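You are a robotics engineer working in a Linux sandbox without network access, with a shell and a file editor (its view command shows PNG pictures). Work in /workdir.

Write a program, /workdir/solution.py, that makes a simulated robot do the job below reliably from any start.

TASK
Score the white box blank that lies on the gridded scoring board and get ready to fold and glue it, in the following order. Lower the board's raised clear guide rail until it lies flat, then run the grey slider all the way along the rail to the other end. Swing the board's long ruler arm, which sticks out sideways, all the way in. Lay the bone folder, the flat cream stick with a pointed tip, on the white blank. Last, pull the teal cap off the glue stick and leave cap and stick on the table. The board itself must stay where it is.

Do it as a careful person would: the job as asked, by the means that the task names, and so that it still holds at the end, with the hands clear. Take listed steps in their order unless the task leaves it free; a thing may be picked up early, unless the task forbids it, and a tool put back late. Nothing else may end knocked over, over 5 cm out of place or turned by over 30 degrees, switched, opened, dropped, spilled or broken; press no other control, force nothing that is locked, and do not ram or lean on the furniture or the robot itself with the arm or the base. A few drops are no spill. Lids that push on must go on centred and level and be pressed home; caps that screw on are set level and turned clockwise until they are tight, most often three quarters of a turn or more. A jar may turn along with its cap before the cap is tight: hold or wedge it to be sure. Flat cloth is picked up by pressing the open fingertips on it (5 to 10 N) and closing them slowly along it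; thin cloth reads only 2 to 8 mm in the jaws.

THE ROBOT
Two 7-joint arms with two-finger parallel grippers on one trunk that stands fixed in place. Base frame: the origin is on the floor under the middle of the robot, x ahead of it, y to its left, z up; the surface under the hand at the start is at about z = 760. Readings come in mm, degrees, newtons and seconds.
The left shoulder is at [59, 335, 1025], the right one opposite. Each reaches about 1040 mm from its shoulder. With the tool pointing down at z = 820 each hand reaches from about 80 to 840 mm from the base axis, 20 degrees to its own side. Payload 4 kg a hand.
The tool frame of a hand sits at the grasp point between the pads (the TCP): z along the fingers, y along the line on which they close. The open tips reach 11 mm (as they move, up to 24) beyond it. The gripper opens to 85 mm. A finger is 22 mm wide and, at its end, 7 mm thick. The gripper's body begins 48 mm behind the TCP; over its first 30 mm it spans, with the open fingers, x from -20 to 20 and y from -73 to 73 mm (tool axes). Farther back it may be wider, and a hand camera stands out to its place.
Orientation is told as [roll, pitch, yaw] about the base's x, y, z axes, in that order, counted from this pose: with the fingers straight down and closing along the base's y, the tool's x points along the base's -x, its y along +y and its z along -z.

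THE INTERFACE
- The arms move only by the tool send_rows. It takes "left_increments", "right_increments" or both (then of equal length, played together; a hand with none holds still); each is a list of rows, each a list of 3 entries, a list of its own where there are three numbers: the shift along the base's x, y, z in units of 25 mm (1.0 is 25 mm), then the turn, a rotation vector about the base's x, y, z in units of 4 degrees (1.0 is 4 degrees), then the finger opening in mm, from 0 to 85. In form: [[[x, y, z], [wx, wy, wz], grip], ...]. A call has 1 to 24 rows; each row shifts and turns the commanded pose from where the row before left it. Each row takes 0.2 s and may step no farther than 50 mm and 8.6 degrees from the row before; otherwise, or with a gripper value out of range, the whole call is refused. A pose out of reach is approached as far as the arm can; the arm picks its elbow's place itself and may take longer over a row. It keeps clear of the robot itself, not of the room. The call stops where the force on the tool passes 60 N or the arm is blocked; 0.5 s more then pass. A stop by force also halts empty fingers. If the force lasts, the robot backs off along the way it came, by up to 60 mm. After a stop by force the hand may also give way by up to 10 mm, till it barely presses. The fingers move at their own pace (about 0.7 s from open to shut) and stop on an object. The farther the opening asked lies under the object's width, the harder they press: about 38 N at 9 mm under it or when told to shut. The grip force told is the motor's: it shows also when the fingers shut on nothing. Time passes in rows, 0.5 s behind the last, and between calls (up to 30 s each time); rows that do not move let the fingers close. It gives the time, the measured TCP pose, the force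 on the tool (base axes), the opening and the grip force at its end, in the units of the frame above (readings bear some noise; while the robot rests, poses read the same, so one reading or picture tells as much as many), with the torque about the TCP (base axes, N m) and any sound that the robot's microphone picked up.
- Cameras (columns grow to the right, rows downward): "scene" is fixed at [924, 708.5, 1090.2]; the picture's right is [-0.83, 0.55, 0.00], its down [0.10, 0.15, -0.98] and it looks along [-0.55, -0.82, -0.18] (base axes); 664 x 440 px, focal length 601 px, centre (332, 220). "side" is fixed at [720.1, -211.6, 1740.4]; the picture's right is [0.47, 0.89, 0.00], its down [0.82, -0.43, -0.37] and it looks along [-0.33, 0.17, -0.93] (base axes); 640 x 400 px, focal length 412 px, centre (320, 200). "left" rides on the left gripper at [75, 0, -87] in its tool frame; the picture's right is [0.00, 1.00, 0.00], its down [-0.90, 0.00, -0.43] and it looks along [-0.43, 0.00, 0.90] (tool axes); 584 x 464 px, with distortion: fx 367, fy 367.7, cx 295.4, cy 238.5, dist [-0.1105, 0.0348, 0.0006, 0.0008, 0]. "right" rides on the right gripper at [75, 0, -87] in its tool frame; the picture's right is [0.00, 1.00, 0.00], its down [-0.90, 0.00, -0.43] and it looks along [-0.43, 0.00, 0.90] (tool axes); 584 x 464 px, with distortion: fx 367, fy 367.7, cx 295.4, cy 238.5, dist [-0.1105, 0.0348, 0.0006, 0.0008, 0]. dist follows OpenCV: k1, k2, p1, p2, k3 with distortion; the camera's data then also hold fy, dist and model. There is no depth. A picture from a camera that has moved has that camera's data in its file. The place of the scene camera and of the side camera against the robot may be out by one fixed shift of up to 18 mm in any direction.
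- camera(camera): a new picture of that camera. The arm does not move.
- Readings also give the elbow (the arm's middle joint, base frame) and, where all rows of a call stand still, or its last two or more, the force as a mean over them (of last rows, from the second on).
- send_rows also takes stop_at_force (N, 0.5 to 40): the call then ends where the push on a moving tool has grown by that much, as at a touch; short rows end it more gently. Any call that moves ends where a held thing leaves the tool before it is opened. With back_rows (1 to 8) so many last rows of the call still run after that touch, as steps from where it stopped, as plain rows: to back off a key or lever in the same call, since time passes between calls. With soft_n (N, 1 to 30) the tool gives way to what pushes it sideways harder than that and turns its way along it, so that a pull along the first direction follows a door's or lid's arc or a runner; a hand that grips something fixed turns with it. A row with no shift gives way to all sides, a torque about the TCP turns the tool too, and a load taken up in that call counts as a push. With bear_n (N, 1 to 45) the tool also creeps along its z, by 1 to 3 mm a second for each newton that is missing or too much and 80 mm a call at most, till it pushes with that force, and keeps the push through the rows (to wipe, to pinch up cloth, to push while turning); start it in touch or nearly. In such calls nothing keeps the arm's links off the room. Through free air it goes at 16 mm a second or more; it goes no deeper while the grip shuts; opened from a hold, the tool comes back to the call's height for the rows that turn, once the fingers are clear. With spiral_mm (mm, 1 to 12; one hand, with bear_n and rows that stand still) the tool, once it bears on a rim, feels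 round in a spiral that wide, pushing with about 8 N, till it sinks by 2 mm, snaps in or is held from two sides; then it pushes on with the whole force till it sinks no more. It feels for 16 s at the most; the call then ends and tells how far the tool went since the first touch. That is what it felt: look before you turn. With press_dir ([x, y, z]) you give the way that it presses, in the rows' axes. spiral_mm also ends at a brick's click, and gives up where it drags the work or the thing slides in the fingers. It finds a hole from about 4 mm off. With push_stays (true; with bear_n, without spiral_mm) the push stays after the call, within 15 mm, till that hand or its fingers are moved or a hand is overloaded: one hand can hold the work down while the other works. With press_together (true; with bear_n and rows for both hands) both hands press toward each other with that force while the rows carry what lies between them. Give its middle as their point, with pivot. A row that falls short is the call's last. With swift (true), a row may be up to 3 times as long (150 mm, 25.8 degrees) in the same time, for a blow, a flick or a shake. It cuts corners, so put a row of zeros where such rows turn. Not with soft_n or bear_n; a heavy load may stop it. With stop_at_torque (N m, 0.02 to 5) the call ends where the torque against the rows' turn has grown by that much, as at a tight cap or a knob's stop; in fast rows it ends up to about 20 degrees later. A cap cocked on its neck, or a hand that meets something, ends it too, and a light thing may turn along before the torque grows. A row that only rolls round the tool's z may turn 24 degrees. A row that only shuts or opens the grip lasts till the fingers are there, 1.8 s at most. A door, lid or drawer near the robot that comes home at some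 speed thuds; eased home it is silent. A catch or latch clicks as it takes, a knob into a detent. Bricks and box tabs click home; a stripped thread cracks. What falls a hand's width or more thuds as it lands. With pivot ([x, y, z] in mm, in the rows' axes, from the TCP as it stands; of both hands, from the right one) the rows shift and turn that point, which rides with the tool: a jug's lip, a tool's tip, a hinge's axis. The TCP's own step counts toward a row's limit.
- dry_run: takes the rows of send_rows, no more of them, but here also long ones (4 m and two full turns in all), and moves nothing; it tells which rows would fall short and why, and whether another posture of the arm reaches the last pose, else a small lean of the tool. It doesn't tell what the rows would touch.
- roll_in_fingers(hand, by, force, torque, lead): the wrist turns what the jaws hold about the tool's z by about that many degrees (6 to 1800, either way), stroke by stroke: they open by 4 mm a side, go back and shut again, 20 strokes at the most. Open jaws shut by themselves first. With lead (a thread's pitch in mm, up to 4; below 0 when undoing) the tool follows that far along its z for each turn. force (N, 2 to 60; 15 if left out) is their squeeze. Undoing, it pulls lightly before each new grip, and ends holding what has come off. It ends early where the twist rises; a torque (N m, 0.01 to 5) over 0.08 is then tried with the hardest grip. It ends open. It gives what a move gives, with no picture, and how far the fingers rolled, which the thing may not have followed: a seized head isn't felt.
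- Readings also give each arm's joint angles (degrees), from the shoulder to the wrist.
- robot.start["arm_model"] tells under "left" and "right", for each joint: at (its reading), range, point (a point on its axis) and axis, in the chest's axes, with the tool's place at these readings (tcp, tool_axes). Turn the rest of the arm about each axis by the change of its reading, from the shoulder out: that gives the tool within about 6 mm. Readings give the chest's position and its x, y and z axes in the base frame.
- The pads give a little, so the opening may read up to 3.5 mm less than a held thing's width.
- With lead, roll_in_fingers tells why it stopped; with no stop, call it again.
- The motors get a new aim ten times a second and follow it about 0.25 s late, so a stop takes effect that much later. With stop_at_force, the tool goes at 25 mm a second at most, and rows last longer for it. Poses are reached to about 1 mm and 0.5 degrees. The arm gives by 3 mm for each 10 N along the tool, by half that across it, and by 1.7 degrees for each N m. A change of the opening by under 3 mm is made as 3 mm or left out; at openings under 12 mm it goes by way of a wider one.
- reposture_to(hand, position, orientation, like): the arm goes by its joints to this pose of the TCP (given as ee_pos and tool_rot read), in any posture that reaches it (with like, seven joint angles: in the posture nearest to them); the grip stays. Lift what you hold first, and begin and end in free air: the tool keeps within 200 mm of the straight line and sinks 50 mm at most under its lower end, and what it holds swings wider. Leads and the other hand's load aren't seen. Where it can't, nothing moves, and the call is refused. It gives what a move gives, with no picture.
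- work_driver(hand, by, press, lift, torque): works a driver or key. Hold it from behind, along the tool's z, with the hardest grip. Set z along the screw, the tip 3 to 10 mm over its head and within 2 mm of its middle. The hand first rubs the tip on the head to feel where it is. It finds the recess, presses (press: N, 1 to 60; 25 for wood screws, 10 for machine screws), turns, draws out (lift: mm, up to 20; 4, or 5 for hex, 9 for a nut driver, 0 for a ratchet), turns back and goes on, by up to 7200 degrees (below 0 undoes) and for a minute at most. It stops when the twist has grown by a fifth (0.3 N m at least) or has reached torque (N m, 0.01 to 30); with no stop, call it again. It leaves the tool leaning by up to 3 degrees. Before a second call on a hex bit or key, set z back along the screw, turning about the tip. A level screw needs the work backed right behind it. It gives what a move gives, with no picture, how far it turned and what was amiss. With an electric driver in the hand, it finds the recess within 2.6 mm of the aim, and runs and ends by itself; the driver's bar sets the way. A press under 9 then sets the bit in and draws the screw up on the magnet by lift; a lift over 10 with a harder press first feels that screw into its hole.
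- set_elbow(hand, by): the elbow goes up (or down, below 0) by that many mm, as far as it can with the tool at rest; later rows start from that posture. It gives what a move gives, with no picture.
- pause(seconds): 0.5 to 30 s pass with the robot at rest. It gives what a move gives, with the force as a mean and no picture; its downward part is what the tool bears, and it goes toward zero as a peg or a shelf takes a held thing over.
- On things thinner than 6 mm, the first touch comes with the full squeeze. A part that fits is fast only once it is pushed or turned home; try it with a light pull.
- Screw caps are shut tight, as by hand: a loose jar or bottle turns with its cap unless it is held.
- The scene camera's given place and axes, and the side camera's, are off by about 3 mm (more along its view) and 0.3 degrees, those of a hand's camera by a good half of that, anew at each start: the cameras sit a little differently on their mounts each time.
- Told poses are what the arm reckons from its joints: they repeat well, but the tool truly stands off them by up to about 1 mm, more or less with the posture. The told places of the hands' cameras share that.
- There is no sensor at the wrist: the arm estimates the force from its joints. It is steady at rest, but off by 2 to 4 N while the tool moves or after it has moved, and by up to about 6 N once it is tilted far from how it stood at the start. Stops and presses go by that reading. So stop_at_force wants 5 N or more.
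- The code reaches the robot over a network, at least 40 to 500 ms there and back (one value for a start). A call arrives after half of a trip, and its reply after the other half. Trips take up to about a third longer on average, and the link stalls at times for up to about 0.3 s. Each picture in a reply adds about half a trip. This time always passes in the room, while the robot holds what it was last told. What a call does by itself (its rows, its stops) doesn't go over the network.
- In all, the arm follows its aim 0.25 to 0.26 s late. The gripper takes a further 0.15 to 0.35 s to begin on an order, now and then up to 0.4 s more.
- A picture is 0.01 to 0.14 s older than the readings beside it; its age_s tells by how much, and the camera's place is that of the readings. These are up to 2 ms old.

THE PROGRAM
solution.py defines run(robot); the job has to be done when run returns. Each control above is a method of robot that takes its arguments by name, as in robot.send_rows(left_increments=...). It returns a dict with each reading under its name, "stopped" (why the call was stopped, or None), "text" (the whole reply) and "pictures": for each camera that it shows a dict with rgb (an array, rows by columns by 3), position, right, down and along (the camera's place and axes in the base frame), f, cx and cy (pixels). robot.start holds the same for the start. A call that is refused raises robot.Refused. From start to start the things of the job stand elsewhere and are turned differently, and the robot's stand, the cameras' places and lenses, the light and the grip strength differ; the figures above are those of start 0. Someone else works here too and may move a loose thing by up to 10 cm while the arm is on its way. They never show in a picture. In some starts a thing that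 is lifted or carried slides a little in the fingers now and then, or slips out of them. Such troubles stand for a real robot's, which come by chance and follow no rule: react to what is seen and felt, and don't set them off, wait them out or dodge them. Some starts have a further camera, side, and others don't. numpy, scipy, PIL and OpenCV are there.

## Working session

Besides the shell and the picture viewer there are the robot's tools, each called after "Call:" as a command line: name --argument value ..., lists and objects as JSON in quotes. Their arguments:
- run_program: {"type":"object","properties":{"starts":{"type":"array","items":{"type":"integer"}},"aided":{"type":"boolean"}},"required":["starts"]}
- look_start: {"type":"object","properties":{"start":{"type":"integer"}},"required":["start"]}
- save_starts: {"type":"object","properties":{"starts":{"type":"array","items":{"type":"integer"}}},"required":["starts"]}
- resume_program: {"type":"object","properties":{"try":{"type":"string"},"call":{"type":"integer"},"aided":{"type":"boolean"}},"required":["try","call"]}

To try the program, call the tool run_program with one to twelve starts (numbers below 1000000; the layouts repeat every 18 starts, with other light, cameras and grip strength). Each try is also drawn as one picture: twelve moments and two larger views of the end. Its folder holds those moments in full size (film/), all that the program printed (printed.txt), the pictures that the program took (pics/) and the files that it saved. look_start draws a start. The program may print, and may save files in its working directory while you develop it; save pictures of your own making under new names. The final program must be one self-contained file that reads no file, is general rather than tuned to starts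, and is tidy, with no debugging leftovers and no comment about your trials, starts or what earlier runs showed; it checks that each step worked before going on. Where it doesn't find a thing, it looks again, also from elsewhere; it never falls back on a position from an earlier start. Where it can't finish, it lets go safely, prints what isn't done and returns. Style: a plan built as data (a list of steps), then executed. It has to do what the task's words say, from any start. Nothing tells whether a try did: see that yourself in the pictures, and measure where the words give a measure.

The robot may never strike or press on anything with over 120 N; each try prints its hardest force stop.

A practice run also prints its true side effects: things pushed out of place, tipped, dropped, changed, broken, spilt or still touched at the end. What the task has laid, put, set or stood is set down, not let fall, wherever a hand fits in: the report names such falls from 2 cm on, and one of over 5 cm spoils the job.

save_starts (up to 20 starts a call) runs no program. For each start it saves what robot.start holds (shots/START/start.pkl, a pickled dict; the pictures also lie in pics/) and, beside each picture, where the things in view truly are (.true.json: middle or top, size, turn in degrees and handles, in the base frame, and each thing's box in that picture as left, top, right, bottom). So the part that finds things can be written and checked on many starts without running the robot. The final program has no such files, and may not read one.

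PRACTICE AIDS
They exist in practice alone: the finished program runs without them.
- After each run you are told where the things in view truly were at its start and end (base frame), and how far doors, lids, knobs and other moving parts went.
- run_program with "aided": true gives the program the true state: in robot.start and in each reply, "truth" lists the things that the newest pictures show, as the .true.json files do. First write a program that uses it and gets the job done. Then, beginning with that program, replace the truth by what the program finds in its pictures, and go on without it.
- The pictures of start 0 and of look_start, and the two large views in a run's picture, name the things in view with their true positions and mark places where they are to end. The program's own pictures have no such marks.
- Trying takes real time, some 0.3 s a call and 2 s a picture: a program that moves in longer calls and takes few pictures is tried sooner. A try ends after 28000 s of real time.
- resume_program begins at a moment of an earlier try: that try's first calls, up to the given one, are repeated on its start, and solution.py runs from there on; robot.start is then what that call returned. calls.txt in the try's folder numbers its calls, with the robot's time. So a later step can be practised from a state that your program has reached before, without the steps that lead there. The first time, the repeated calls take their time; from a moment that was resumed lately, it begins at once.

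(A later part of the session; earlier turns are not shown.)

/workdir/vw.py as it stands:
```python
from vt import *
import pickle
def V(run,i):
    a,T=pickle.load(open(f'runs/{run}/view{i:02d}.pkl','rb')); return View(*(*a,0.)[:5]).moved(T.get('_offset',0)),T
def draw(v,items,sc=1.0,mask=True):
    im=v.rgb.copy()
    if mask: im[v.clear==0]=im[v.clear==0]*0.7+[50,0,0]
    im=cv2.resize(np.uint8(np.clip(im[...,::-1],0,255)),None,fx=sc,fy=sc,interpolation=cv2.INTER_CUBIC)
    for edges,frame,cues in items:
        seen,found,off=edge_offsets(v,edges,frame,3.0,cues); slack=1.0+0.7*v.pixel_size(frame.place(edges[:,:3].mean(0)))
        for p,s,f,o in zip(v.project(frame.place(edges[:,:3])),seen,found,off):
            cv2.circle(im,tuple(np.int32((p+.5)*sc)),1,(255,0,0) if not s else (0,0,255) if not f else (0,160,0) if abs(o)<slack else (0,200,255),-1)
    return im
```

```bash
cd /workdir && wc -l src/* && cat src/d_job.py
```

```text
  179 src/a_head.py
  385 src/b_vision.py
  176 src/c_motion.py
  636 src/d_job.py
 1376 total
# ---------------------------------------------------------------- looking for things

class Job:
    """The two hands, and the things as they were last seen."""

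    def __init__(self, robot):
        self.robot = robot
        self.left, self.right = Hand(robot, "left"), Hand(robot, "right")
        self.board = self.slider = self.swing = self.blank = self.folder = self.stick = self.cap = None
        self.slider_aim = self.ruler_aim = None
        self.cap_is_upright = False     # known to be so: it was set down that way, or has been felt

    def outside(self, points):
        """How far points on the table lie from the board and its ruler."""
        ruler = box_distance(ruler_frame(self.board, self.swing).local(points), RULER_BOX)
        return np.minimum(board_distance(self.board, points), ruler)

    def only(self, hand):
        """Send the other hand out of the way, and give this one."""
        (self.right if hand is self.left else self.left).go_to_rest()
        return hand


def above(point, height, yaw):
    """The pose, with the TCP this high, from which the camera shows the point clear of the fingers."""
    ahead = 0.25 * (height - TABLE) - 53
    return Pose(point - ahead * heading(yaw), yaw).at_height(height)


def viewpoints(point, height, yaw):
    """The best pose to look at a point from, then others in case that one shows too little."""
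    return [above(point + aside * heading(yaw + 90), height + rise, yaw + turn)
            for aside, rise, turn in ((0, 0, 0), (50, -25, 15), (-50, -25, -15), (0, 70, 0))]


def survey(yaw, *places):
    return [above(np.array([x, y, 0.0]), TABLE + 270, yaw) for x, y in places]


def look_for(what, hand, poses, finder):
    """Look from one pose after another until the finder makes the thing out."""
    for pose in poses:
        found = finder(hand.look_from(pose))
        if found is not None:
            return found
    raise Trouble(f"{what} is not to be seen")


def look_on_board(job, what, hand, place, finder):
    """Look for a thing near a place (u, v) of the board, and fit the board anew in the same picture."""
    def with_board(view):
        board = find_board(view, job.board) or find_board(view)
        if board is None:
            return None
        job.board = board
        return finder(view, board)

    poses = viewpoints(job.board.place([*place, 0]), TABLE + 195, job.board.yaw + hand.rest.yaw)
    return look_for(what, job.only(hand), poses, with_board)


def locate_board(job):
    """Look at the whole board with each hand, which also gauges that hand's camera."""
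    for hand in (job.right, job.left):
        places = [job.board[:2]] if job.board else []
        poses = survey(hand.rest.yaw, *places, (540, 0), (540, 90), (540, -90), (620, 0), (440, 0))
        job.board, offset, cast = look_for("the board", job.only(hand), poses, gauge_on_board)
        hand.camera_offset += offset
        hand.camera_cast += cast


def locate_slider(job, near):
    job.slider = look_on_board(job, "the slider", job.left, (0.6 * near, 40), find_slider)


def locate_ruler(job):
    job.swing = look_on_board(job, "the ruler", job.right, (-70, -130), find_ruler)


def locate_blank(job):
    job.blank = look_on_board(job, "the blank", job.right, (0, 10), partial(find_blank, last=job.blank))


def locate_folder(job):
    """Look where the folder should be, then all over the right hand's part of the table."""
    def in_view(view):
        return find_folder(view, job.outside, view.middle(), 0.7 * (view.camera["position"][2] - TABLE))

    poses = survey(-90, (500, -350), (500, -480), (500, -220), (520, -20), (640, -350), (380, -350), (500, -600))
    if job.folder:
        poses = viewpoints(job.folder.frame.origin, TABLE + 170, -90)[:2] + poses
    job.folder = look_for("the bone folder", job.only(job.right), poses, in_view)


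def locate_stick(job):
    """Look at the glue stick aslant, so that its bands show; gives the picture that it was found in."""
    def in_view(view):
        found = find_stick(view)
        return found and (found, view)

    poses = survey(180, (590, 290), (690, 290), (590, 430), (590, 150), (480, 290))
    if job.stick:
        poses = viewpoints(job.stick.foot + [100, 0, 0], TABLE + 230, 180)[:3] + poses
    job.stick, view = look_for("the glue stick", job.only(job.left), poses, in_view)
    return view


def locate_cap(job):
    """Look for the loose cap round the stick, then from close by and from where the stick can't hide it."""
    hand, foot = job.only(job.left), job.stick.foot
    near = job.cap.centre if job.cap else foot + [70, 0, 0]
    poses = survey(180, *(near[:2] + aside for aside in ((0, 0), (0, 170), (0, -110), (-140, 0), (140, 0))))
    near = look_for("the cap", hand, poses, partial(find_cap, foot=foot, likeness=0.8, lead=0)).centre
    across = wrap(np.degrees(np.arctan2(*(near - foot)[1::-1])) + 90, 80, 180)
    poses = [pose for turn in (0, -45) for pose in viewpoints(near, CLEAR_HEIGHT, across + turn)]
    job.cap = look_for("the cap", hand, poses, partial(find_cap, foot=foot, likeness=0.91, lead=0.025))


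# ---------------------------------------------------------------- the rail, the slider and the ruler

def lower_rail(job):
    """Push the rail's tab over from behind with the shut fingertips, and follow it down."""
    def on_tab(angle):
        (u, radius), (hinge_v, hinge_z) = RAIL_TAB, RAIL_HINGE
        cos, sin, _ = heading(angle)
        tips = job.board.place([u, hinge_v - radius * cos + 3 * sin + 7, hinge_z + radius * sin + 3 * cos])
        return Pose(tips, job.board.yaw).raised(tip_reach(SHUT))

    hand = job.only(job.left)
    hand.travel(on_tab(105).raised(25), SHUT)
    hand.creep(*[on_tab(angle) for angle in range(105, 5, -4)])
    flat = RAIL_TOP + tip_reach(SHUT)
    if hand.touch_down(flat) > flat + 3:
        raise Trouble("the rail does not go down")


def rail_is_flat(job):
    """The slider shows in its place on the board only when the rail is down."""
    locate_slider(job, SLIDER_START)
    return job.slider is not None


Aim = namedtuple("Aim", "board overrun")


def next_aim(last, board, gap, share):
    """The board's frame for a push against a stop, and how far past the stop the finger aims.

    The board slides too easily for a stop to be felt. So a first push ends short, and the next
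    is longer by a share of the gap that is then seen. A wide gap means that the finger slipped off.
    """
    if last is None or apart(last.board.origin, board.origin) > 10:
        return Aim(board, -3.0)
    return last._replace(overrun=min(last.overrun + share * gap + 0.5, 7.0)) if gap < 12 else last


def run_slider(job):
    """Push the slider's plate, below its button, with the lower corner of the leaning fingertips."""
    board, overrun = job.slider_aim = next_aim(job.slider_aim, job.board, job.slider - SLIDER_END, 1.0)

    def pushing(u):
        floor = RAIL_END_TOP if u > SLIDER_START - 8 else RAIL_TOP
        corner = Pose(board.place([u + SLIDER_HALF_LENGTH, SLIDER_V, (floor + SLIDER_TOP) / 2]), board.yaw, 20)
        return corner.shifted(-corner.rotation @ [FINGER_WIDTH / 2, 0, tip_reach(SHUT)])

    hand = job.only(job.left)
    start, end = job.slider + 8, SLIDER_END - overrun
    hand.travel(pushing(start).raised(20), SHUT)
    hand.creep(pushing(start).raised(2))
    hand.creep(pushing(start))
    hand.creep(*[pushing(u) for u in np.arange(start, end + 6, -4.9)], pushing(end + 5))
    hand.creep(pushing(end), step=1.5)
    hand.move(pushing(end + 8).raised(3), pushing(end + 8).raised(25))


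def slider_is_at_end(job):
    locate_slider(job, SLIDER_END)
    return job.slider - SLIDER_END < 1.0


def push_ruler(job, board, to, overrun):
    """Push the ruler's lip round its pivot with the shut fingertips, until it is swung in this far."""
    def pushing(swing, ahead):
        frame = ruler_frame(board, swing)
        return Pose(frame.place(np.add(RULER_PUSH, [0, ahead, tip_reach(SHUT)])), frame.yaw)

    hand = job.only(job.right)
    start = min(job.swing, to - 3)
    hand.travel(pushing(start, -10).raised(25), SHUT)
    hand.creep(pushing(start, -10))
    hand.creep(*[pushing(swing, overrun) for swing in np.arange(start, to - 2.9, 2.0)])
    hand.creep(pushing(to, overrun), step=1.5)
    hand.move(pushing(to, -10), pushing(to, -10).raised(25))


def rulers_gap(job):
    """How far the ruler's lip still is from its stop, where it is pushed."""
    return np.radians(RULER_SWING - job.swing) * RULER_PUSH[0]


def swing_ruler_half_way(job):
    push_ruler(job, job.board, RULER_SWING / 2, 0.0)


def ruler_is_half_way(job):
    locate_ruler(job)
    return job.swing > RULER_SWING / 2 - 10


def swing_ruler_in(job):
    board, overrun = job.ruler_aim = next_aim(job.ruler_aim, job.board, rulers_gap(job), 0.7)
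    push_ruler(job, board, RULER_SWING, overrun)


def ruler_is_in(job):
    locate_ruler(job)
    return rulers_gap(job) < 1.0


# ---------------------------------------------------------------- the bone folder

def sweep_distance(job, frame):
    """How far a folder at this frame lies outside the circle that the ruler's end runs on."""
    return apart(frame.place(FOLDER_RIM), ruler_frame(job.board, 0).origin).min() - RULER_BOX[1]


def way_out(job, length):
    """The shift of this length that takes the folder farthest from the board and its ruler."""
    rim = job.folder.frame.place(FOLDER_RIM)
    ways = [length * heading(angle) for angle in range(0, 360, 15)]
    return max(ways, key=lambda way: job.outside(rim + way).min())


def folder_grasp(job):
    """A pose that straddles the folder near its middle, and the widest opening that has room there."""
    frame, surface, _ = job.folder

    def opening(u):
        fingers = frame.place([[u + du, v, 0] for du in (-12, 0, 12) for v in (-30, 30)])
        gap = job.outside(fingers).min()
        if surface == TABLE:
            return 40 + 2 * min(gap, 0)
        return 40 if gap < -10 else 38      # one finger should come down on the board

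    u = max((-6, -16, 4, -26, 14, -36, 24, -46, 34), key=opening)
    yaw = wrap(frame.yaw, job.right.bearing(frame.origin) - 200, 180)
    return Pose(frame.place([u, 0, surface + tip_reach(FOLDER_WIDTH) + 1.5]), yaw), opening(u)


def touch_folder(job, place, height):
    """Set the shut fingertips on the folder, whose top is this high over what it rests on."""
    hand = job.right
    on_top = Pose(place, hand.pose.yaw).raised(job.folder.surface + height + tip_reach(SHUT))
    hand.set_grip(SHUT)
    hand.move(on_top.raised(30))
    hand.touch_down(on_top.position[2])


def drag_folder_out(job):
    """Draw the folder away from the board or the ruler with the fingertips pressed on it."""
    touch_folder(job, job.folder.frame.origin + way_out(job, 4), FOLDER_THICKNESS)
    job.right.move(job.right.pose.shifted(way_out(job, 30)), step=3, bear_n=6)
    locate_folder(job)


def tip_folder_over(job):
    """Stroke across the top of a folder that stands on its edge, away from the board's rim, so that it lies down."""
    frame = job.folder.frame
    across = max((-20, 20), key=lambda v: abs(job.outside(frame.place([0, v, 0]))))
    touch_folder(job, frame.origin, FOLDER_WIDTH)
    job.right.move(job.right.pose.shifted(across * frame.axes[1]), step=2)
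    locate_folder(job)


def come_over_folder(job):
    """Come down over the folder in stages, looking each time. Tells whether it lay flat and still meanwhile."""
    hand = job.only(job.right)
    hand.travel(folder_grasp(job)[0].raised(110), OPEN)
    for rise, within, limit in ((110, 110, 15), (35, 20, 7)):
        hand.move(folder_grasp(job)[0].raised(rise))
        before = job.folder.frame
        found = find_folder(hand.look(), job.outside, before.origin, within)
        if found is None:
            locate_folder(job)
            return False
        job.folder = found
        if found.on_edge:
            tip_folder_over(job)
            return False
        if apart(found.frame.origin, before.origin) > limit or abs(wrap(found.frame.yaw - before.yaw)) > 15:
            return False
    return True


def take_folder(job):
    """Grip the folder where it lies."""
    hand = job.right
    for _ in range(6):
        if come_over_folder(job):
            grasp, opening = folder_grasp(job)
            if opening > FOLDER_WIDTH + 8:
                break
            drag_folder_out(job)
    else:
        raise Trouble("the fingers do not get round the bone folder")
    hand.set_grip(opening)
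    hand.move(grasp.raised(25))
    hand.creep(grasp.raised(6))
    hand.touch_down(grasp.position[2] - 2.5)
    hand.move(hand.pose.raised(2))
    hand.set_grip(SHUT)
    if not hand.holds(FOLDER_WIDTH):
        raise Trouble("the fingers missed the bone folder")


def put_folder(job, goal, surface):
    """Carry the gripped folder, low over the table and the board, to a frame and set it down.

    It passes crosswise over the slot between the ruler and the board, where it would jam if it fell.
    """
    hand, frame = job.right, job.folder.frame
    taken = hand.pose
    hang = taken.position[2] - job.folder.surface
    laid = Pose(goal.place(frame.local(taken.position)), taken.yaw + goal.yaw - frame.yaw).at_height(surface + hang)
    carrying = RAIL_TOP + 8 + hang
    if job.folder.surface == TABLE and job.outside(frame.place(FOLDER_RIM)).min() < 5:
        hand.creep(taken.shifted(way_out(job, 15)).raised(1))
    try:
        hand.move(hand.pose.at_height(carrying), step=12)
        lifted, arrived = hand.pose, laid.at_height(carrying)
        yaw = taken.yaw if surface == TABLE else np.clip(taken.yaw, job.board.yaw - 125, job.board.yaw - 55)
        hand.move(lifted._replace(yaw=yaw), arrived._replace(yaw=yaw), arrived, step=25)
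    finally:
        job.folder = Folder(Frame(*hand.pose.position[:2], goal.yaw), surface, False)       # where to look next
    hand.creep(laid.raised(8))
    hand.touch_down(laid.position[2])
    if not hand.holds(FOLDER_WIDTH):
        raise Trouble("the bone folder slipped out of the fingers")
    hand.set_grip(FOLDER_WIDTH + 12)
    hand.move(hand.pose.raised(25), step=12)


def parking_spot(job, room):
    """A frame for the folder, unturned, on bare table outside of the ruler's way."""
    frame = job.folder.frame

    def merit(spot):
        return min(room.clearance(spot.place(FOLDER_RIM)), 25) - 0.02 * apart(spot.origin, frame.origin)

    places = job.board.place(grid(-110, 60, -520, -300, 0, 10)).reshape(-1, 3)
    spots = [Frame(x, y, frame.yaw) for x, y, _ in places]
    return max((spot for spot in spots if sweep_distance(job, spot) > 30), key=merit)


def clear_rulers_way(job):
    """If the folder lies where the ruler will pass, put it down outside of its way."""
    if job.swing is None:
        locate_ruler(job)
    locate_folder(job)
    if not rulers_way_is_clear(job):
        view = job.right.look_from(above(job.board.place([-60, -400, 0]), TABLE + 270, -90))
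        room = Room(view, job.folder.frame.place(FOLDER_RIM))
        take_folder(job)
        put_folder(job, parking_spot(job, room), TABLE)
        locate_folder(job)


def rulers_way_is_clear(job):
    return job.folder is not None and sweep_distance(job, job.folder.frame) > 12


def lies_on_blank(job):
    """Whether the folder, as last seen, lies flat and wholly on the part of the blank that the rail leaves free."""
    frame, _, on_edge = job.folder
    return not on_edge and box_distance(job.blank.local(frame.place(FOLDER_RIM)), BLANK_BOX).max() < 0


def lay_folder(job):
    """Lay the folder along the middle of the blank, beside the rail."""
    if job.blank is None:
        locate_blank(job)
    if not lies_on_blank(job):
        take_folder(job)
        turn = wrap(job.blank.yaw - job.right.pose.yaw, -90, 180)
        put_folder(job, job.blank.child(0, -8)._replace(yaw=job.folder.frame.yaw + turn), BOARD_TOP + 1)


def folder_is_on_blank(job):
    locate_blank(job)
    locate_folder(job)
    return lies_on_blank(job)


# ---------------------------------------------------------------- the glue stick

def holding_pose(foot, yaw):
    """The right hand's pose round the stick's body: leaning, so that the cap stays free from above."""
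    return Pose(foot + [0, 0, 43], yaw, 55).withdrawn(10)


def plan_uncapping(job, room):
    """The heading from which to hold the stick, and a bare spot beyond it for the cap."""
    foot, choices = job.stick.foot, []
    for turn in range(0, -75, -5):
        yaw = job.right.bearing(foot) + turn
        camera = holding_pose(foot, yaw).position - 130 * heading(yaw)
        for ahead, aside, _ in grid(70, 111, -80, 81, 0, 10).reshape(-1, 3):
            spot = foot + ahead * heading(yaw) + aside * heading(yaw + 90)
            merit = (10 * min(board_distance(job.board, camera), 55) + min(room.clearance(spot), 35)
                     - 0.1 * abs(turn + 20) - 0.05 * apart(spot, foot))
            choices.append((merit, yaw, spot))
    return max(choices, key=lambda choice: choice[0])[1:]


def confirm_stick(job):
    """Look at the stick from where the left hand waits over it."""
    before, found = job.stick, find_stick(job.left.look())
    job.stick = found or before
    if found is None or apart(found.foot, before.foot) > 8:
        raise Trouble("the glue stick is not where it was")


def hold_stick(job, yaw):
    """Grip the stick's body with the right hand, while the left watches from above."""
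    holder = job.right
    job.left.travel(Pose(job.stick.foot, yaw + 180).at_height(TABLE + 185), OPEN)
    confirm_stick(job)
    holder.travel(holding_pose(job.stick.foot, yaw).withdrawn(70), 60)
    confirm_stick(job)
    holder.creep(holding_pose(job.stick.foot, yaw))
    confirm_stick(job)
    holder.set_grip(GLUE_WIDTH - 12)
    if not holder.holds(GLUE_WIDTH):
        raise Trouble("the fingers missed the glue stick")


def pull_cap(job):
    """Hold the stick with the right hand, pull the cap straight up with the left and set it down."""
    holder, puller = job.right, job.left
    room = Room(locate_stick(job))
    if not job.stick.capped:
        return
    yaw, spot = plan_uncapping(job, room)
    hold_stick(job, yaw)
    aside = heading(yaw + 90)
    foot = job.stick.foot + aside * ((holder.pose.position - job.stick.foot) @ aside)
    on_cap = Pose(foot, yaw + 180).raised(CAP_FOOT + 3 + tip_reach(GLUE_WIDTH))
    puller.grip = 50
    puller.move(on_cap.raised(35), step=15)
    puller.creep(on_cap)
    puller.set_grip(GLUE_WIDTH - 9)
    if not puller.holds(GLUE_WIDTH):
        raise Trouble("the fingers missed the cap")
    pulled = on_cap.raised(NECK_HEIGHT + 8)
    puller.move(on_cap.raised(12), pulled, step=3)
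    laid = Pose(spot, yaw + 180).at_height(on_cap.position[2] - CAP_FOOT)
    puller.move(pulled.shifted((spot - foot) * 45 / apart(spot, foot)), laid.raised(18), step=18)
    set_cap_down(job, laid)
    job.cap, job.cap_is_upright = Cap(spot + [0, 0, CAP_HEIGHT / 2], True, 90), True
    puller.move(puller.pose.at_height(TABLE + 185), step=20)
    holder.set_grip(60)
    holder.move(holder.pose.withdrawn(70), step=12)


def set_cap_down(job, laid):
    hand = job.left
    hand.touch_down(laid.position[2])
    if not hand.holds(GLUE_WIDTH):
        raise Trouble("the cap slipped out of the fingers")
    hand.set_grip(45)


def cap_is_off(job):
    locate_stick(job)
    return not job.stick.capped


# ---------------------------------------------------------------- a cap that has fallen

def hand_gap(job, poses):
    """How near a hand in these poses comes to the open glue stick or to the board."""
    radius = GLUE_WIDTH / 2
    stick = job.stick.foot + [[0, 0, z] for z in np.linspace(0, CAP_FOOT + NECK_HEIGHT, 8)]
    edge = job.board.place([[u, BOARD_BOX[3] - radius, RAIL_TOP - radius] for u in range(*BOARD_BOX[:2], 15)])
    return min(pose.distance_to(np.vstack([stick, edge])) for pose in poses) - radius


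def round_cap(centre, yaw, lean):
    """The pose whose fingertips reach just past the cap's middle."""
    return Pose(centre, yaw, lean).withdrawn(tip_reach(GLUE_WIDTH) - 4)


def quarter_turn(cap):
    """The poses in which the cap is gripped, and set down again after it is tipped by a right angle."""
    return round_cap(cap.centre, cap.yaw, 40), round_cap(cap.centre, cap.yaw, -50)


def feeling_pose(cap):
    """The pose, with the fingers 40 apart, in which one fingertip's corner lies amid the standing cap's top."""
    corner = Pose(cap.centre, cap.yaw, -40).raised(CAP_HEIGHT / 2)
    return corner.shifted(-corner.rotation @ [-FINGER_WIDTH / 2, 23.5, tip_reach(40)])


def room_to_turn(job, cap):
    """The hand's least gap while it turns or feels the cap there; none if the arm can't."""
    taken, laid = quarter_turn(cap)
    if abs(cap.yaw - 90) > 20 or not job.left.reaches(laid):
        return 0.0
    return hand_gap(job, [taken.withdrawn(40), *taken.way_to(laid, 35), feeling_pose(cap)])


def shift_cap(job, taken, laid):
    """Grip the cap in one pose and set it down in another, low over the table unless the stick is in the way."""
    hand = job.left
    hand.travel(taken.withdrawn(40), 45)
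    hand.creep(taken)
    hand.set_grip(GLUE_WIDTH - 9)
    if not hand.holds(GLUE_WIDTH):
        raise Trouble("the fingers missed the cap")
    low_gap = hand_gap(job, taken.raised(15).way_to(laid.raised(15), 10))
    rise = 15 if low_gap > min(10, hand_gap(job, [taken]) - 1) else CAP_FOOT + NECK_HEIGHT + 15
    hand.move(taken.raised(rise), laid.raised(rise), laid.raised(15), step=15)
    set_cap_down(job, laid)
    hand.move(hand.pose.withdrawn(40), step=12)


def carry_cap_out(job):
    """Carry the cap, as it stands or lies, to bare table where the hand has room to turn it."""
    centre, stands, yaw = job.cap
    room = Room(job.left.look_from(above(job.board.place([-50, 420, 0]), TABLE + 270, 180)))
    places = job.board.place(grid(-170, 50, 300, 520, centre[2], 15)).reshape(-1, 3)
    spot = max(places, key=lambda place: 2 * min(room_to_turn(job, Cap(place, True, 90)), 25)
               + min(room.clearance(place), 35) - 0.02 * apart(place, centre))
    turns = range(0, 180, 15 if stands else 90)
    grips = [round_cap(centre, yaw + turn, lean) for turn in turns for lean in (0, -20, 20)]
    taken = max(grips, key=lambda grip: min(hand_gap(job, [grip, grip.withdrawn(40)]), 20))
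    shift_cap(job, taken, round_cap(spot, taken.yaw + 90 - yaw, taken.lean))
    job.cap = Cap(spot, stands, 90)


def is_closed_on_top(job):
    """The cap's ends look alike, so feel its top: a fingertip's corner sinks into the open end."""
    hand, feeling = job.left, feeling_pose(job.cap)
    hand.travel(feeling.raised(25), 40)
    hand.creep(feeling.raised(6))
    hand.follow([feeling.raised(-6)], 1.0, stop_at_force=5)
    sunk = feeling.position[2] - hand.pose.position[2]
    hand.move(feeling.raised(25))
    return abs(sunk) < 3


def right_cap(job):
    """Bring a cap that has fallen one move nearer to standing with its closed end up."""
    if job.cap is None or job.cap_is_upright:
        return
    if room_to_turn(job, job.cap) < 10:
        carry_cap_out(job)
    elif job.cap.stands and is_closed_on_top(job):
        job.cap_is_upright = True
    else:
        shift_cap(job, *quarter_turn(job.cap))


def cap_stands_upright(job):
    locate_cap(job)
    job.cap_is_upright &= job.cap.stands
    return job.cap_is_upright


# ---------------------------------------------------------------- the plan

def withdraw(job):
    job.right.go_to_rest()
    job.left.go_to_rest()


def hands_are_at_rest(job):
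    return all(hand.is_at_rest and hand.has_rest_posture for hand in (job.left, job.right))


def let_go(job):
    """Set down what a hand holds, open it a little, and draw it back along its fingers."""
    for hand in (job.left, job.right):
        if hand.loaded:
            if hand.pose.lean < 10:
                hand.follow([hand.pose.at_height(TABLE)], 2.0, stop_at_force=5)
            hand.set_grip(min(hand.opening + 16, OPEN))
        if hand.pose.position[2] < CLEAR_HEIGHT - 5:
            hand.follow([hand.pose.withdrawn(70 if hand.pose.lean > 30 else CLEAR_HEIGHT - hand.pose.position[2])], 12)


Step = namedtuple("Step", "name action check tries")

PLAN = [
    Step("bring the arms into their working posture", withdraw, hands_are_at_rest, 2),
    Step("find the scoring board", locate_board, lambda job: job.board is not None, 2),
    Step("lower the guide rail", lower_rail, rail_is_flat, 3),
    Step("run the slider to the other end", run_slider, slider_is_at_end, 5),
    Step("clear the ruler's way", clear_rulers_way, rulers_way_is_clear, 6),
    Step("swing the ruler half way in", swing_ruler_half_way, ruler_is_half_way, 3),
    Step("see that the ruler's way is still clear", clear_rulers_way, rulers_way_is_clear, 6),
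    Step("swing the ruler all the way in", swing_ruler_in, ruler_is_in, 5),
    Step("lay the bone folder on the blank", lay_folder, folder_is_on_blank, 6),
    Step("pull the cap off the glue stick", pull_cap, cap_is_off, 6),
    Step("leave the cap standing on the table", right_cap, cap_stands_upright, 12),
    Step("take the hands away", withdraw, hands_are_at_rest, 2),
]


def attempt(step, part, job):
    """Run a step's action or check. Tells whether that went well, and lets go if it broke off."""
    try:
        return part(job) in (None, True)
    except (Trouble, job.robot.Refused) as trouble:
        print(f"{step.name}: {trouble}")
        let_go(job)
        return False


def carry_out(step, job):
    """The check follows a failed action too, so that the next try starts from a fresh look."""
    for _ in range(step.tries):
        acted = attempt(step, step.action, job)
        if attempt(step, step.check, job) and acted:
            return True
    return False


def run(robot):
    job = Job(robot)
    for index, step in enumerate(PLAN):
        if not carry_out(step, job):
            let_go(job)
            print("Not done: " + "; ".join(rest.name for rest in PLAN[index:]))
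            return
        print(f"Done: {step.name}")
```

```bash
cd /workdir && cat src/a_head.py src/c_motion.py
```

```text
"""Score a box blank on the scoring board and get ready to fold and glue it.

The things are found with the hand cameras by fitting their known shapes. PLAN, at the
end of the file, lists the steps; each has an action and a check that must pass before
the next step begins. Lengths are in mm, angles in degrees, forces in newtons.
"""
from collections import namedtuple
from copy import copy
from functools import partial

import cv2
import numpy as np
from scipy.ndimage import gaussian_filter1d
from scipy.spatial.transform import Rotation

TABLE = 760.0


class Trouble(Exception):
    """A step cannot go on as it was planned."""


# ---------------------------------------------------------------- plane geometry

def heading(angle):
    """The level unit vector at this angle from the base's x."""
    return np.array([np.cos(np.radians(angle)), np.sin(np.radians(angle)), 0.0])


def wrap(angle, low=-180.0, period=360.0):
    """The same angle within the period that begins at low."""
    return (angle - low) % period + low


def apart(a, b):
    """The level distance between points."""
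    return np.linalg.norm((np.asarray(a) - b)[..., :2], axis=-1)


class Frame(namedtuple("Frame", "x y yaw")):
    """A place and heading on the table. Its own axes are u and v; heights stay as they are."""

    @property
    def origin(self):
        return np.array([self.x, self.y, 0.0])

    @property
    def axes(self):
        return np.array([heading(self.yaw), heading(self.yaw + 90), [0, 0, 1]])

    def place(self, points):
        return np.asarray(points, float) @ self.axes + self.origin

    def local(self, points):
        return (np.asarray(points, float) - self.origin) @ self.axes.T

    def child(self, u, v, yaw=0.0):
        return Frame(*self.place([u, v, 0])[:2], self.yaw + yaw)


def box_distance(points, box):
    """How far points lie outside a box (u from, u to, v from, v to); below zero inside it."""
    u, v = points[..., 0], points[..., 1]
    du, dv = np.maximum(box[0] - u, u - box[1]), np.maximum(box[2] - v, v - box[3])
    return np.hypot(np.maximum(du, 0), np.maximum(dv, 0)) + np.minimum(np.maximum(du, dv), 0)


def grid(u_from, u_to, v_from, v_to, z, step):
    u, v = np.meshgrid(np.arange(u_from, u_to, step), np.arange(v_from, v_to, step), indexing="ij")
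    return np.stack([u, v, np.full(u.shape, z)], -1)


def outline(z, spacing, *lines):
    """Samples (u, v, z, normal) along polylines that have their lighter side on the left."""
    samples = []
    for line in lines:
        for a, b in zip(np.array(line[:-1], float), np.array(line[1:], float)):
            length = np.linalg.norm(b - a)
            count = max(1, round(length / spacing))
            du, dv = (b - a) / length
            samples += [[*(a + (b - a) * (i + 0.5) / count), z, -dv, du, 0] for i in range(count)]
    return np.array(samples)


# ---------------------------------------------------------------- the things' shapes

# The board's frame lies at its middle: u runs along the rail toward the end where the
# slider starts, and v runs across the board toward the rail's hinge.
BOARD_TOP = TABLE + 19.0
BOARD_BOX = (-190, 190, -92, 121)
BOARD_WHITE = grid(-150, 170, -76, -50, BOARD_TOP, 4)
BOARD_EDGES = outline(
    BOARD_TOP, 5,
    [(-107, -78), (169, -78)], [(-163, -83), (-131, -83)],
    [(-184.1, 66), (-184.2, 25), (-182.4, -10), (-180.8, -30), (-178.3, -45), (-172.8, -70)],
    [(-158.3, -72), (-158.3, 66)], [(-155.1, 66), (-155.1, -72)],
    [(175.7, -70), (175.7, 66)], [(179.4, 66), (179.4, -70)], [(183.4, -70), (183.4, 66)],
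    [(-181.8, 32), (-181.8, 49)], [(-170.3, 49), (-170.3, 32)],
    [(-105, 72.7), (-175, 72.7)], [(143, 72.7), (125, 72.7)],
    [(-175, 82.7), (-105, 82.7)], [(125, 82.7), (143, 82.7)])

RAIL_HINGE = (116.0, TABLE + 24.0)      # v and height of the hinge line
RAIL_TAB = (23.0, 53.0)                 # u of the rail's tab and a radius that lies on it
RAIL_TOP, RAIL_END_TOP = TABLE + 23.0, TABLE + 27.0     # when it lies flat

SLIDER_V = 77.5
SLIDER_START, SLIDER_END = 158.0, -147.0
SLIDER_HALF_LENGTH = 13.4
SLIDER_TOP = TABLE + 30.8               # of its plate, which bears a button
SLIDER_EDGES = np.vstack([
    outline(TABLE + 27, 1.2, [(-13.4, 1), (-13.4, -6)], [(13.4, -6), (13.4, 1)]),
    outline(TABLE + 38, 3, [(-6, -6.8), (6, -6.8)], [(8.9, -4), (8.9, 4)],
            [(6, 6.8), (-6, 6.8)], [(-8.9, 4), (-8.9, -4)])])

# The ruler's frame lies at its pivot with u along the arm; it swings toward its own v.
RULER_PIVOT = (-145.0, -108.0)
RULER_SWING = 88.0
RULER_BOX = (-16, 190, -25, 15)
RULER_EDGES = outline(TABLE + 18, 4, [(10, -10.1), (180, -6.2)], [(165, 13.4), (10, 9.9)])
RULER_PUSH = (115.0, -31.2, TABLE + 8)  # where the shut fingertips touch its lip

BLANK_BOX = (-108, 108, -60, 30)       # the part that the rail leaves free
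BLANK_EDGES = outline(BOARD_TOP + 0.5, 5, [(-108, 42), (-108, -60), (108, -60), (108, 42)])

# The folder's frame lies at its middle with u toward the point.
FOLDER_WIDTH, FOLDER_THICKNESS = 22.0, 6.0
FOLDER_SIDES = [[(-67, -10.9), (35, -10.9)], [(35, 10.9), (-67, 10.9)]]
FOLDER_POINT = [[(42, -9.7), (70, -2.6)], [(70, 2.6), (42, 9.7)]]
FOLDER_HEEL = [[(-73, 7), (-73, -7)]]
FOLDER_FLANKS = [outline(0, 2.5, line) for line in FOLDER_POINT]
FOLDER_EDGES = np.vstack([outline(0, 5, *FOLDER_SIDES), *FOLDER_FLANKS, outline(0, 2.5, *FOLDER_HEEL)])
FOLDER_RIM = outline(0, 8, *FOLDER_SIDES, *FOLDER_POINT, *FOLDER_HEEL)[:, :3]
FOLDER_MIDLINE = grid(-60, 36, 0, 1, 0, 3)
# It lies flat on the table or on the board, or its lower end rests on the table and it leans on the board.
FOLDER_SLOPES = (0.14, -0.14, 0.2, -0.2, 0.26, -0.26)
FOLDER_RESTS = [(TABLE, 0.0), (BOARD_TOP, 0.0)] + [(TABLE, slope) for slope in FOLDER_SLOPES]

# Upright cylinders from the bottom up: radius, bottom, top, and whether the part is teal.
GLUE_WIDTH = 24.0
CAP_FOOT, CAP_HEIGHT, NECK_HEIGHT = 66.0, 26.0, 17.0
STICK_BODY = [(12, 0, 18, True), (12, 18, 56, False), (12, 56, CAP_FOOT, True)]
CAPPED_STICK = STICK_BODY + [(12, CAP_FOOT, CAP_FOOT + CAP_HEIGHT, True)]
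OPEN_STICK = STICK_BODY + [(12, CAP_FOOT - 1, CAP_FOOT, False), (10, CAP_FOOT, CAP_FOOT + NECK_HEIGHT, False)]
RING = np.array([heading(angle) for angle in range(0, 360, 15)])


def board_distance(board, points):
    return box_distance(board.local(points), BOARD_BOX)


def ruler_frame(board, swing):
    return board.child(*RULER_PIVOT, swing - 90)


def on_folder(points, surface, slope):
    """Points or outline samples of the folder, put at the height of its upper face."""
    points = np.array(points, float)
    points[..., 2] = surface + FOLDER_THICKNESS - 1 + 73 * abs(slope) + slope * points[..., 0]
    return points


def on_upright_folder(points, surface, slant):
    """The same for a folder that stands on a long edge; it looks the wider the more the view slants onto its face."""
    points = np.array(points, float)
    points[..., 1] = slant * points[..., 1] + np.sign(points[..., 1]) * FOLDER_THICKNESS / 2
    points[..., 2] = surface + FOLDER_WIDTH / 2
    return points


def cylinder(radius, bottom, top):
    """Points round both ends of an upright cylinder."""
    return np.vstack([RING * radius + [0, 0, z] for z in (bottom, top)])


def tip_reach(opening):
    """How far the fingertips reach beyond the TCP; they swing out on arcs as they shut."""
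    return np.sqrt(57.15 ** 2 - (opening / 2 - 6) ** 2) - 32.85


# ---------------------------------------------------------------- motion

OPEN, SHUT = 85.0, 0.0
FINGER_WIDTH = 22.0
CLEAR_HEIGHT = TABLE + 150      # a hand this high passes over everything on the table
WRIST_LENGTH = 310.0            # from the TCP back to the wrist
EASY_REACH = 720.0              # from the shoulder to the wrist
FINGERS_DOWN = np.diag([-1.0, 1.0, -1.0])
REST_POSTURE = [-25.0, 11.0, -10.0, 99.0, 2.0, 70.0, 103.0]     # leaves every joint room for the whole job

# The lowest and highest corners, in the tool's axes, of the half open fingers, the body, the wrist and the camera.
HAND_BOXES = np.array([[(-12, -36, -15), (12, 36, 24)], [(-20, -73, -78), (20, 73, -15)],
                       [(-45, -45, -300), (45, 45, -78)], [(0, -25, -110), (95, 25, -65)]])


class Pose(namedtuple("Pose", "position yaw lean", defaults=[0.0])):
    """A TCP's place, the heading of the hand, and how far its fingers lean that way from straight down."""

    @property
    def rotation(self):
        return Rotation.from_euler("yz", [-self.lean, self.yaw], degrees=True).as_matrix() @ FINGERS_DOWN

    def shifted(self, offset):
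        return self._replace(position=self.position + offset)

    def raised(self, rise):
        return self.shifted(np.array([0, 0, rise]))

    def at_height(self, z):
        return self.raised(z - self.position[2])

    def withdrawn(self, length):
        return self.shifted(-length * self.rotation[:, 2])

    def distance_to(self, points):
        """How near a hand in this pose comes to any of the points."""
        local = ((points - self.position) @ self.rotation)[:, None]
        return np.linalg.norm(local - np.clip(local, HAND_BOXES[:, 0], HAND_BOXES[:, 1]), axis=2).min()

    def way_to(self, goal, step):
        """The poses, one for each row, on the straight way to the goal."""
        turn = np.hypot(goal.yaw - self.yaw, goal.lean - self.lean)
        count = int(max(np.linalg.norm(goal.position - self.position) / step, turn / 7)) + 1
        return [Pose(*(a + (b - a) * i / count for a, b in zip(self, goal))) for i in range(1, count + 1)]


class Hand:
    """One arm with its gripper and camera. Every move starts from the pose that was last read."""

    def __init__(self, robot, side):
        self.robot, self.side, self.reply = robot, side, robot.start
        outward = 1 if side == "left" else -1
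        self.shoulder = np.array([59.0, 335.0 * outward, 1025.0])
        self.lowest_yaw = 120 * outward - 180       # a full turn from here lies between the wrist's stops
        self.rest = Pose(np.array([420.0, 430.0 * outward, 1020.0]), 90.0 * outward)
        self.grip = OPEN
        self.camera_offset = self.camera_cast = 0.0

    def reading(self, name):
        return np.array(self.reply[f"{self.side}_{name}"], float)

    @property
    def opening(self):
        return float(self.reading("opening"))

    @property
    def rotation(self):
        return Rotation.from_euler("xyz", self.reading("tool_rot"), degrees=True).as_matrix() @ FINGERS_DOWN

    @property
    def pose(self):
        _, closing, fingers = self.rotation.T
        yaw = wrap(np.degrees(np.arctan2(-closing[0], closing[1])), self.lowest_yaw)
        return Pose(self.reading("ee_pos"), yaw, np.degrees(np.arctan2(fingers @ heading(yaw), -fingers[2])))

    def bearing(self, point):
        """The heading from the shoulder to a point."""
        return np.degrees(np.arctan2(point[1] - self.shoulder[1], point[0] - self.shoulder[0]))

    def reaches(self, pose):
        return np.linalg.norm(pose.withdrawn(WRIST_LENGTH).position - self.shoulder) < EASY_REACH

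    def within_reach(self, pose):
        """The pose, drawn toward the shoulder as far as the arm needs to come there with ease."""
        while apart(pose.position, self.shoulder) > 400 and not self.reaches(pose):
            pose = pose.shifted(-5 * heading(self.bearing(pose.position)))
        return pose

    @property
    def loaded(self):
        """Whether the fingers have stopped on something."""
        return self.grip + 4 < self.opening < 38

    def holds(self, width):
        return self.loaded and abs(self.opening - width) < 4

    def rows(self, way):
        rows, position, rotation = [], self.reading("ee_pos"), self.rotation
        for pose in way:
            turn = Rotation.from_matrix(pose.rotation @ rotation.T).as_rotvec(degrees=True)
            rows.append([((pose.position - position) / 25).tolist(), (turn / 4).tolist(), float(self.grip)])
            position, rotation = pose.position, pose.rotation
        return rows

    def send(self, rows, **options):
        self.reply = self.robot.send_rows(**{f"{self.side}_increments": rows}, **options)
        return self.reply["stopped"]

    def follow(self, goals, step, **options):
        """Go through the goals in rows no longer than step. Tells why it stopped early, if it did."""
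        way = []
        for goal in goals:
            way += (way[-1] if way else self.pose).way_to(goal, step)
        for first in range(0, len(way), 24):
            part = way[first:first + 24]
            stopped = self.send(self.rows(part), **options)
            if stopped:
                return stopped
            if np.linalg.norm(self.pose.position - part[-1].position) > 6 or abs(self.pose.yaw - part[-1].yaw) > 5:
                return "the pose is out of reach"
        return None

    def move(self, *goals, step=35.0, **options):
        stopped = self.follow(goals, step, **options)
        if stopped:
            raise Trouble(f"the {self.side} hand did not get there: {stopped}")

    def creep(self, *goals, step=5.0):
        """Move slowly, close to things, and give up at an unexpected touch."""
        self.move(*goals, step=step, stop_at_force=9)

    def travel(self, goal, grip):
        """Go to the goal by a way that passes over everything on the table."""
        if self.pose.position[2] < CLEAR_HEIGHT - 5:
            self.move(self.pose.at_height(CLEAR_HEIGHT))
        self.grip = grip
        way = self.pose.way_to(goal.at_height(max(goal.position[2], CLEAR_HEIGHT)), 33)
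        self.move(*map(self.within_reach, way), goal)

    @property
    def is_at_rest(self):
        return apart(self.pose.position, self.rest.position) < 20

    @property
    def has_rest_posture(self):
        return abs(self.reading("joint angles") - REST_POSTURE).max() < 45

    def go_to_rest(self):
        """Go out of the other hand's way, and unwind the arm if its joints are far from their best place."""
        if not self.is_at_rest:
            self.travel(self.rest, OPEN)
        if not self.has_rest_posture:
            self.reply = self.robot.reposture_to(hand=self.side, position=self.rest.position.tolist(),
                                                 orientation=[0, 0, self.rest.yaw], like=REST_POSTURE)

    def touch_down(self, expected):
        """Sink until the hand, or what it holds, rests on something; the TCP should then be this high."""
        for _ in range(2):
            if not self.follow([self.pose.at_height(expected - 7)], 1.5, stop_at_force=5):
                raise Trouble(f"the {self.side} hand felt nothing under it")
            if self.pose.position[2] < expected + 3:
                break
        return self.pose.position[2]

        self.grip = opening
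        self.send([[[0, 0, 0], [0, 0, 0], float(opening)]])

    def look(self):
        picture = self.robot.camera(camera=self.side)["pictures"][self.side]
        view = View(picture, self.reading("ee_pos"), self.rotation, self.opening, self.camera_cast)
        return view.moved(self.camera_offset)

    def look_from(self, pose):
        self.travel(self.within_reach(pose), OPEN)
        return self.look()
```

```bash
cd /workdir && cat t24.py; ls runs/037_start401 runs/037_start401/film; python3 t24.py 037_start401:19 037_start401:20 037_start401:21 037_start401:22
```

```text
from vw import *
ims=[]
for a in sys.argv[1:]:
    r,i=a.split(':'); v,T=V(r,int(i)); ims.append(np.uint8(np.clip(v.camera['rgb'][...,::-1],0,255)))
while len(ims)%2: ims.append(ims[0]*0)
cv2.imwrite('v/a.png',np.vstack([np.hstack(ims[i:i+2]) for i in range(0,len(ims),2)]))
runs/037_start401:
calls.txt
film
film.png
log.txt
pics
printed.txt
solution.py
view01.pkl
view02.pkl
view03.pkl
view04.pkl
view05.pkl
view06.pkl
view07.pkl
view08.pkl
view09.pkl
view10.pkl
view100.pkl
view101.pkl
view102.pkl
view103.pkl
view104.pkl
view105.pkl
view106.pkl
view107.pkl
view108.pkl
view11.pkl
view12.pkl
view13.pkl
view14.pkl
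view15.pkl
view16.pkl
view17.pkl
view18.pkl
view19.pkl
view20.pkl
view21.pkl
view22.pkl
view23.pkl
view24.pkl
view25.pkl
view26.pkl
view27.pkl
view28.pkl
view29.pkl
view30.pkl
view31.pkl
view32.pkl
view33.pkl
view34.pkl
view35.pkl
view36.pkl
view37.pkl
view38.pkl
view39.pkl
view40.pkl
view41.pkl
view42.pkl
view43.pkl
view44.pkl
view45.pkl
view46.pkl
view47.pkl
view48.pkl
view49.pkl
view50.pkl
view51.pkl
view52.pkl
view53.pkl
view54.pkl
view55.pkl
view56.pkl
view57.pkl
view58.pkl
view59.pkl
view60.pkl
view61.pkl
view62.pkl
view63.pkl
view64.pkl
view65.pkl
view66.pkl
view67.pkl
view68.pkl
view69.pkl
view70.pkl
view71.pkl
view72.pkl
view73.pkl
view74.pkl
view75.pkl
view76.pkl
view77.pkl
view78.pkl
view79.pkl
view80.pkl
view81.pkl
view82.pkl
view83.pkl
view84.pkl
view85.pkl
view86.pkl
view87.pkl
view88.pkl
view89.pkl
view90.pkl
view91.pkl
view92.pkl
view93.pkl
view94.pkl
view95.pkl
view96.pkl
view97.pkl
view98.pkl
view99.pkl

runs/037_start401/film:
00_0s.png
01_34s.png
02_62s.png
03_79s.png
04_104s.png
05_136s.png
06_170s.png
07_216s.png
08_268s.png
09_315s.png
10_392s.png
11_477s.png
```

View /workdir/v/a.png

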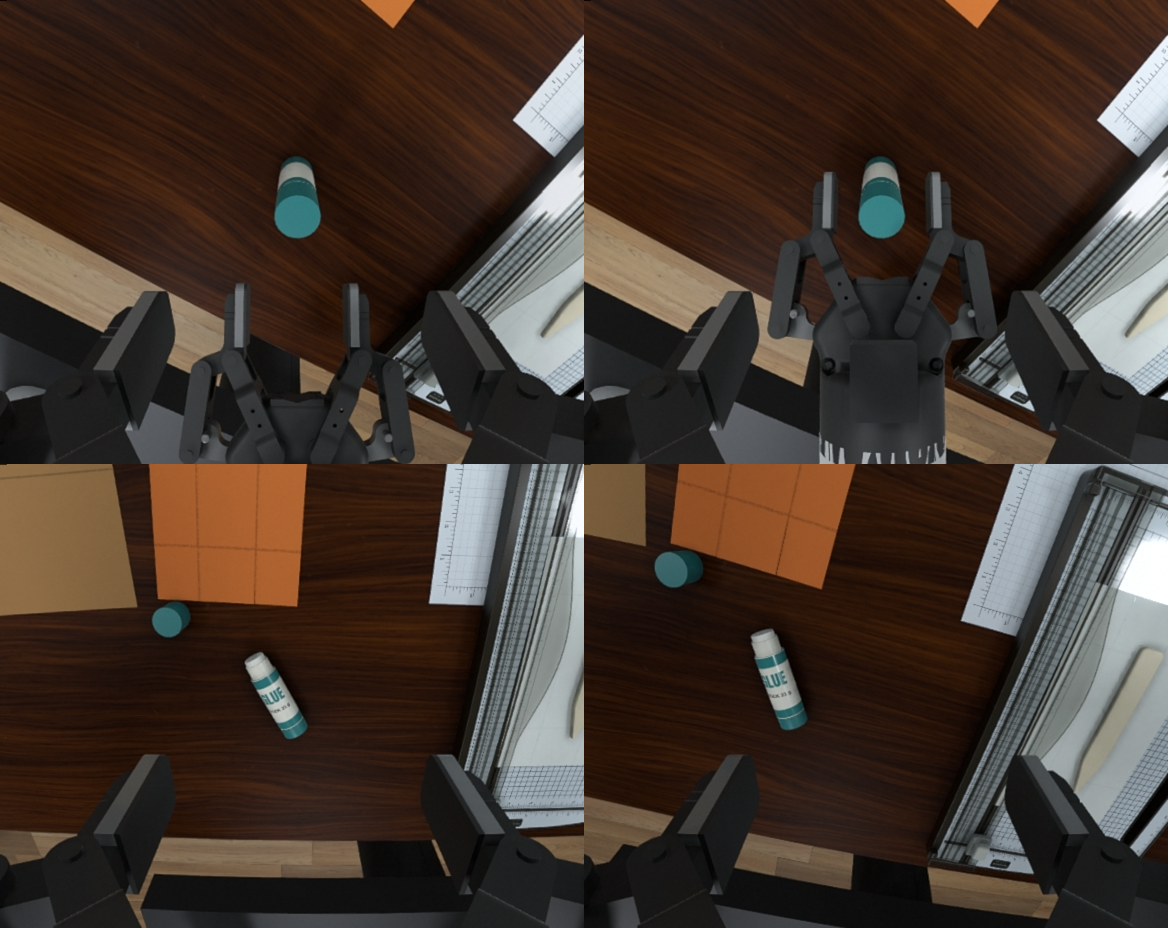

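```bash
cd /workdir && head -3 runs/037_start401/calls.txt | cut -c1-200; awk '$0 ~ /2[1-4][0-9]\.[0-9]/' runs/037_start401/calls.txt | cut -c1-150 | head -40; cat dev/trace.py; cat dev/e12.py; cat build.sh
```

```text
1 3.4 s send_rows
2 6.7 s reposture_to
3 10.2 s send_rows
95 210.2 s send_rows
96 210.3 s camera
97 215.8 s send_rows
98 215.9 s camera
99 219.9 s send_rows
100 220.0 s camera
101 221.8 s send_rows
102 223.3 s send_rows
103 225.3 s send_rows
104 227.3 s send_rows
105 229.8 s send_rows
106 232.1 s send_rows
107 235.6 s send_rows
108 237.1 s send_rows
109 239.3 s send_rows
110 240.7 s send_rows
111 242.6 s send_rows
112 244.4 s send_rows


# ================================================================ DEV TRACE
import builtins as _b
def _log(*a):
    with open('log.txt', 'a') as f: _b.print(*a, file=f)
def print(*a):
    _log('>>', *a)
    if not str(a[0]).startswith('Done'): _b.print(*a)
_send, _look = Hand.send, Hand.look
def _tsend(self, rows, **o):
    r = _send(self, rows, **o); p = self.pose
    _log(f"  [{self.reply['time_s']:.1f}] {self.side} n={len(rows)} {o or ''} -> {np.round(p.position,1).tolist()} yaw {p.yaw:.1f} lean {p.lean:.1f} op {self.opening} F {self.reading('wrist_force').tolist()} J {self.reading('joint angles').round().astype(int).tolist()} E {self.reading('elbow').round().astype(int).tolist()}", (r or '').replace('the force on the tool changed by as much as was asked', 'TOUCH').split('; the commanded')[0], [l for l in self.reply['text'].split('\n') if 'sound' in l or 'short' in l])
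    return r
_count = [0]
_truth = {}
def _tlook(self):
    import pickle
    reply = self.robot.camera(camera=self.side); picture = reply["pictures"][self.side]
    _count[0] += 1
    t = reply.get('truth') or []
    t = t['things'] if isinstance(t, dict) else t
    _truth.clear(); _truth.update({x['name']: x for x in t})
    args = (picture, self.reading("ee_pos"), self.rotation, self.opening, self.camera_cast)
    _truth['_offset'] = self.camera_offset
    pickle.dump((args, dict(_truth)), open(f"view{_count[0]:02d}.pkl", "wb"))
    _log(f"  view{_count[0]:02d} {self.side}", *[f"|{n.split()[-1]} {[int(c) for c in x['centre']]} {x.get('now', x.get('yaw', ''))}{' tilt %s' % x['tilt'] if x.get('tilt') else ''}" for n, x in sorted(_truth.items(), key=lambda k: k[0]) if n in ('scoring board', 'scoring slider', 'swing-out ruler', 'bone folder', 'glue stick', 'glue stick cap')])
    return View(*args).moved(self.camera_offset)
Hand.send, Hand.look = _tsend, _tlook
def _wrapf(name):
    f = globals()[name]
    def g(*a, **k):
        import time; t = time.process_time(); r = f(*a, **k)
        def sh(x):
            if isinstance(x, Frame): return 'F(%.1f,%.1f,%.1f)' % x
            if isinstance(x, tuple): return '(' + ','.join(sh(y) for y in x) + ')'
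            if isinstance(x, np.ndarray): return str(np.round(x, 1).tolist())
            if isinstance(x, float): return '%.2f' % x
            return str(x)
        _log(f'     {name} -> {sh(r)} ({time.process_time()-t:.1f}s)'); return r
    globals()[name] = g
for _n in 'find_board gauge_on_board find_slider find_ruler find_blank find_folder find_cylinders find_stick find_cap plan_uncapping'.split(): _wrapf(_n)

PLACES = [(-65, 185), (-140, 215), (-155, 300), (-65, 378), (30, 300), (5, 210)]
def run(robot):
    job = Job(robot); L, R = job.left, job.right
    job.board = Frame(550., 50., 0.); job.swing = 88.
    sh = lambda: [[_truth.get(n, {}).get(k) for k in ('centre', 'tilt')] for n in ('glue stick', 'glue stick cap', 'scoring board')]
    for k, (u, v) in enumerate(PLACES):
        locate_stick(job)
        g = Pose(job.stick.foot, 180).raised(CAP_FOOT - 12 + tip_reach(GLUE_WIDTH))
        L.travel(g.raised(60), 50); L.creep(g); L.set_grip(12)
        h = Pose(job.board.place([u, v, g.position[2]]), 180)
        L.move(g.raised(10), h.raised(10), step=12); L.touch_down(h.position[2]); L.set_grip(50); L.move(L.pose.raised(70), step=12)
        print('AT', u, v)
        if k < len(PLACES) - 1:
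            room = Room(locate_stick(job)); yaw, spot = plan_uncapping(job, room)
            try:
                hold_stick(job, yaw); print('   held', round(yaw), np.round(job.board.local(spot)), round(room.clearance(spot)), sh())
                R.set_grip(60); R.move(R.pose.withdrawn(70), step=12)
            except Trouble as t:
                print('   TROUBLE', t); let_go(job)
    for step in PLAN[-3:]:
        print('   RESULT', carry_out(step, job), sh())
#!/bin/bash
# usage: build.sh [extra files...]   (no args: the final program)
cd /workdir
python3 - "$@" <<'P'
import sys,glob
parts=sorted(glob.glob('src/*.py'))
s="\n\n".join(open(p).read().rstrip("\n")+"\n" for p in parts)
for e in sys.argv[1:]: s+=open(e).read()
open('solution.py','w').write(s)
P
python3 -m py_compile solution.py && wc -l solution.py
```

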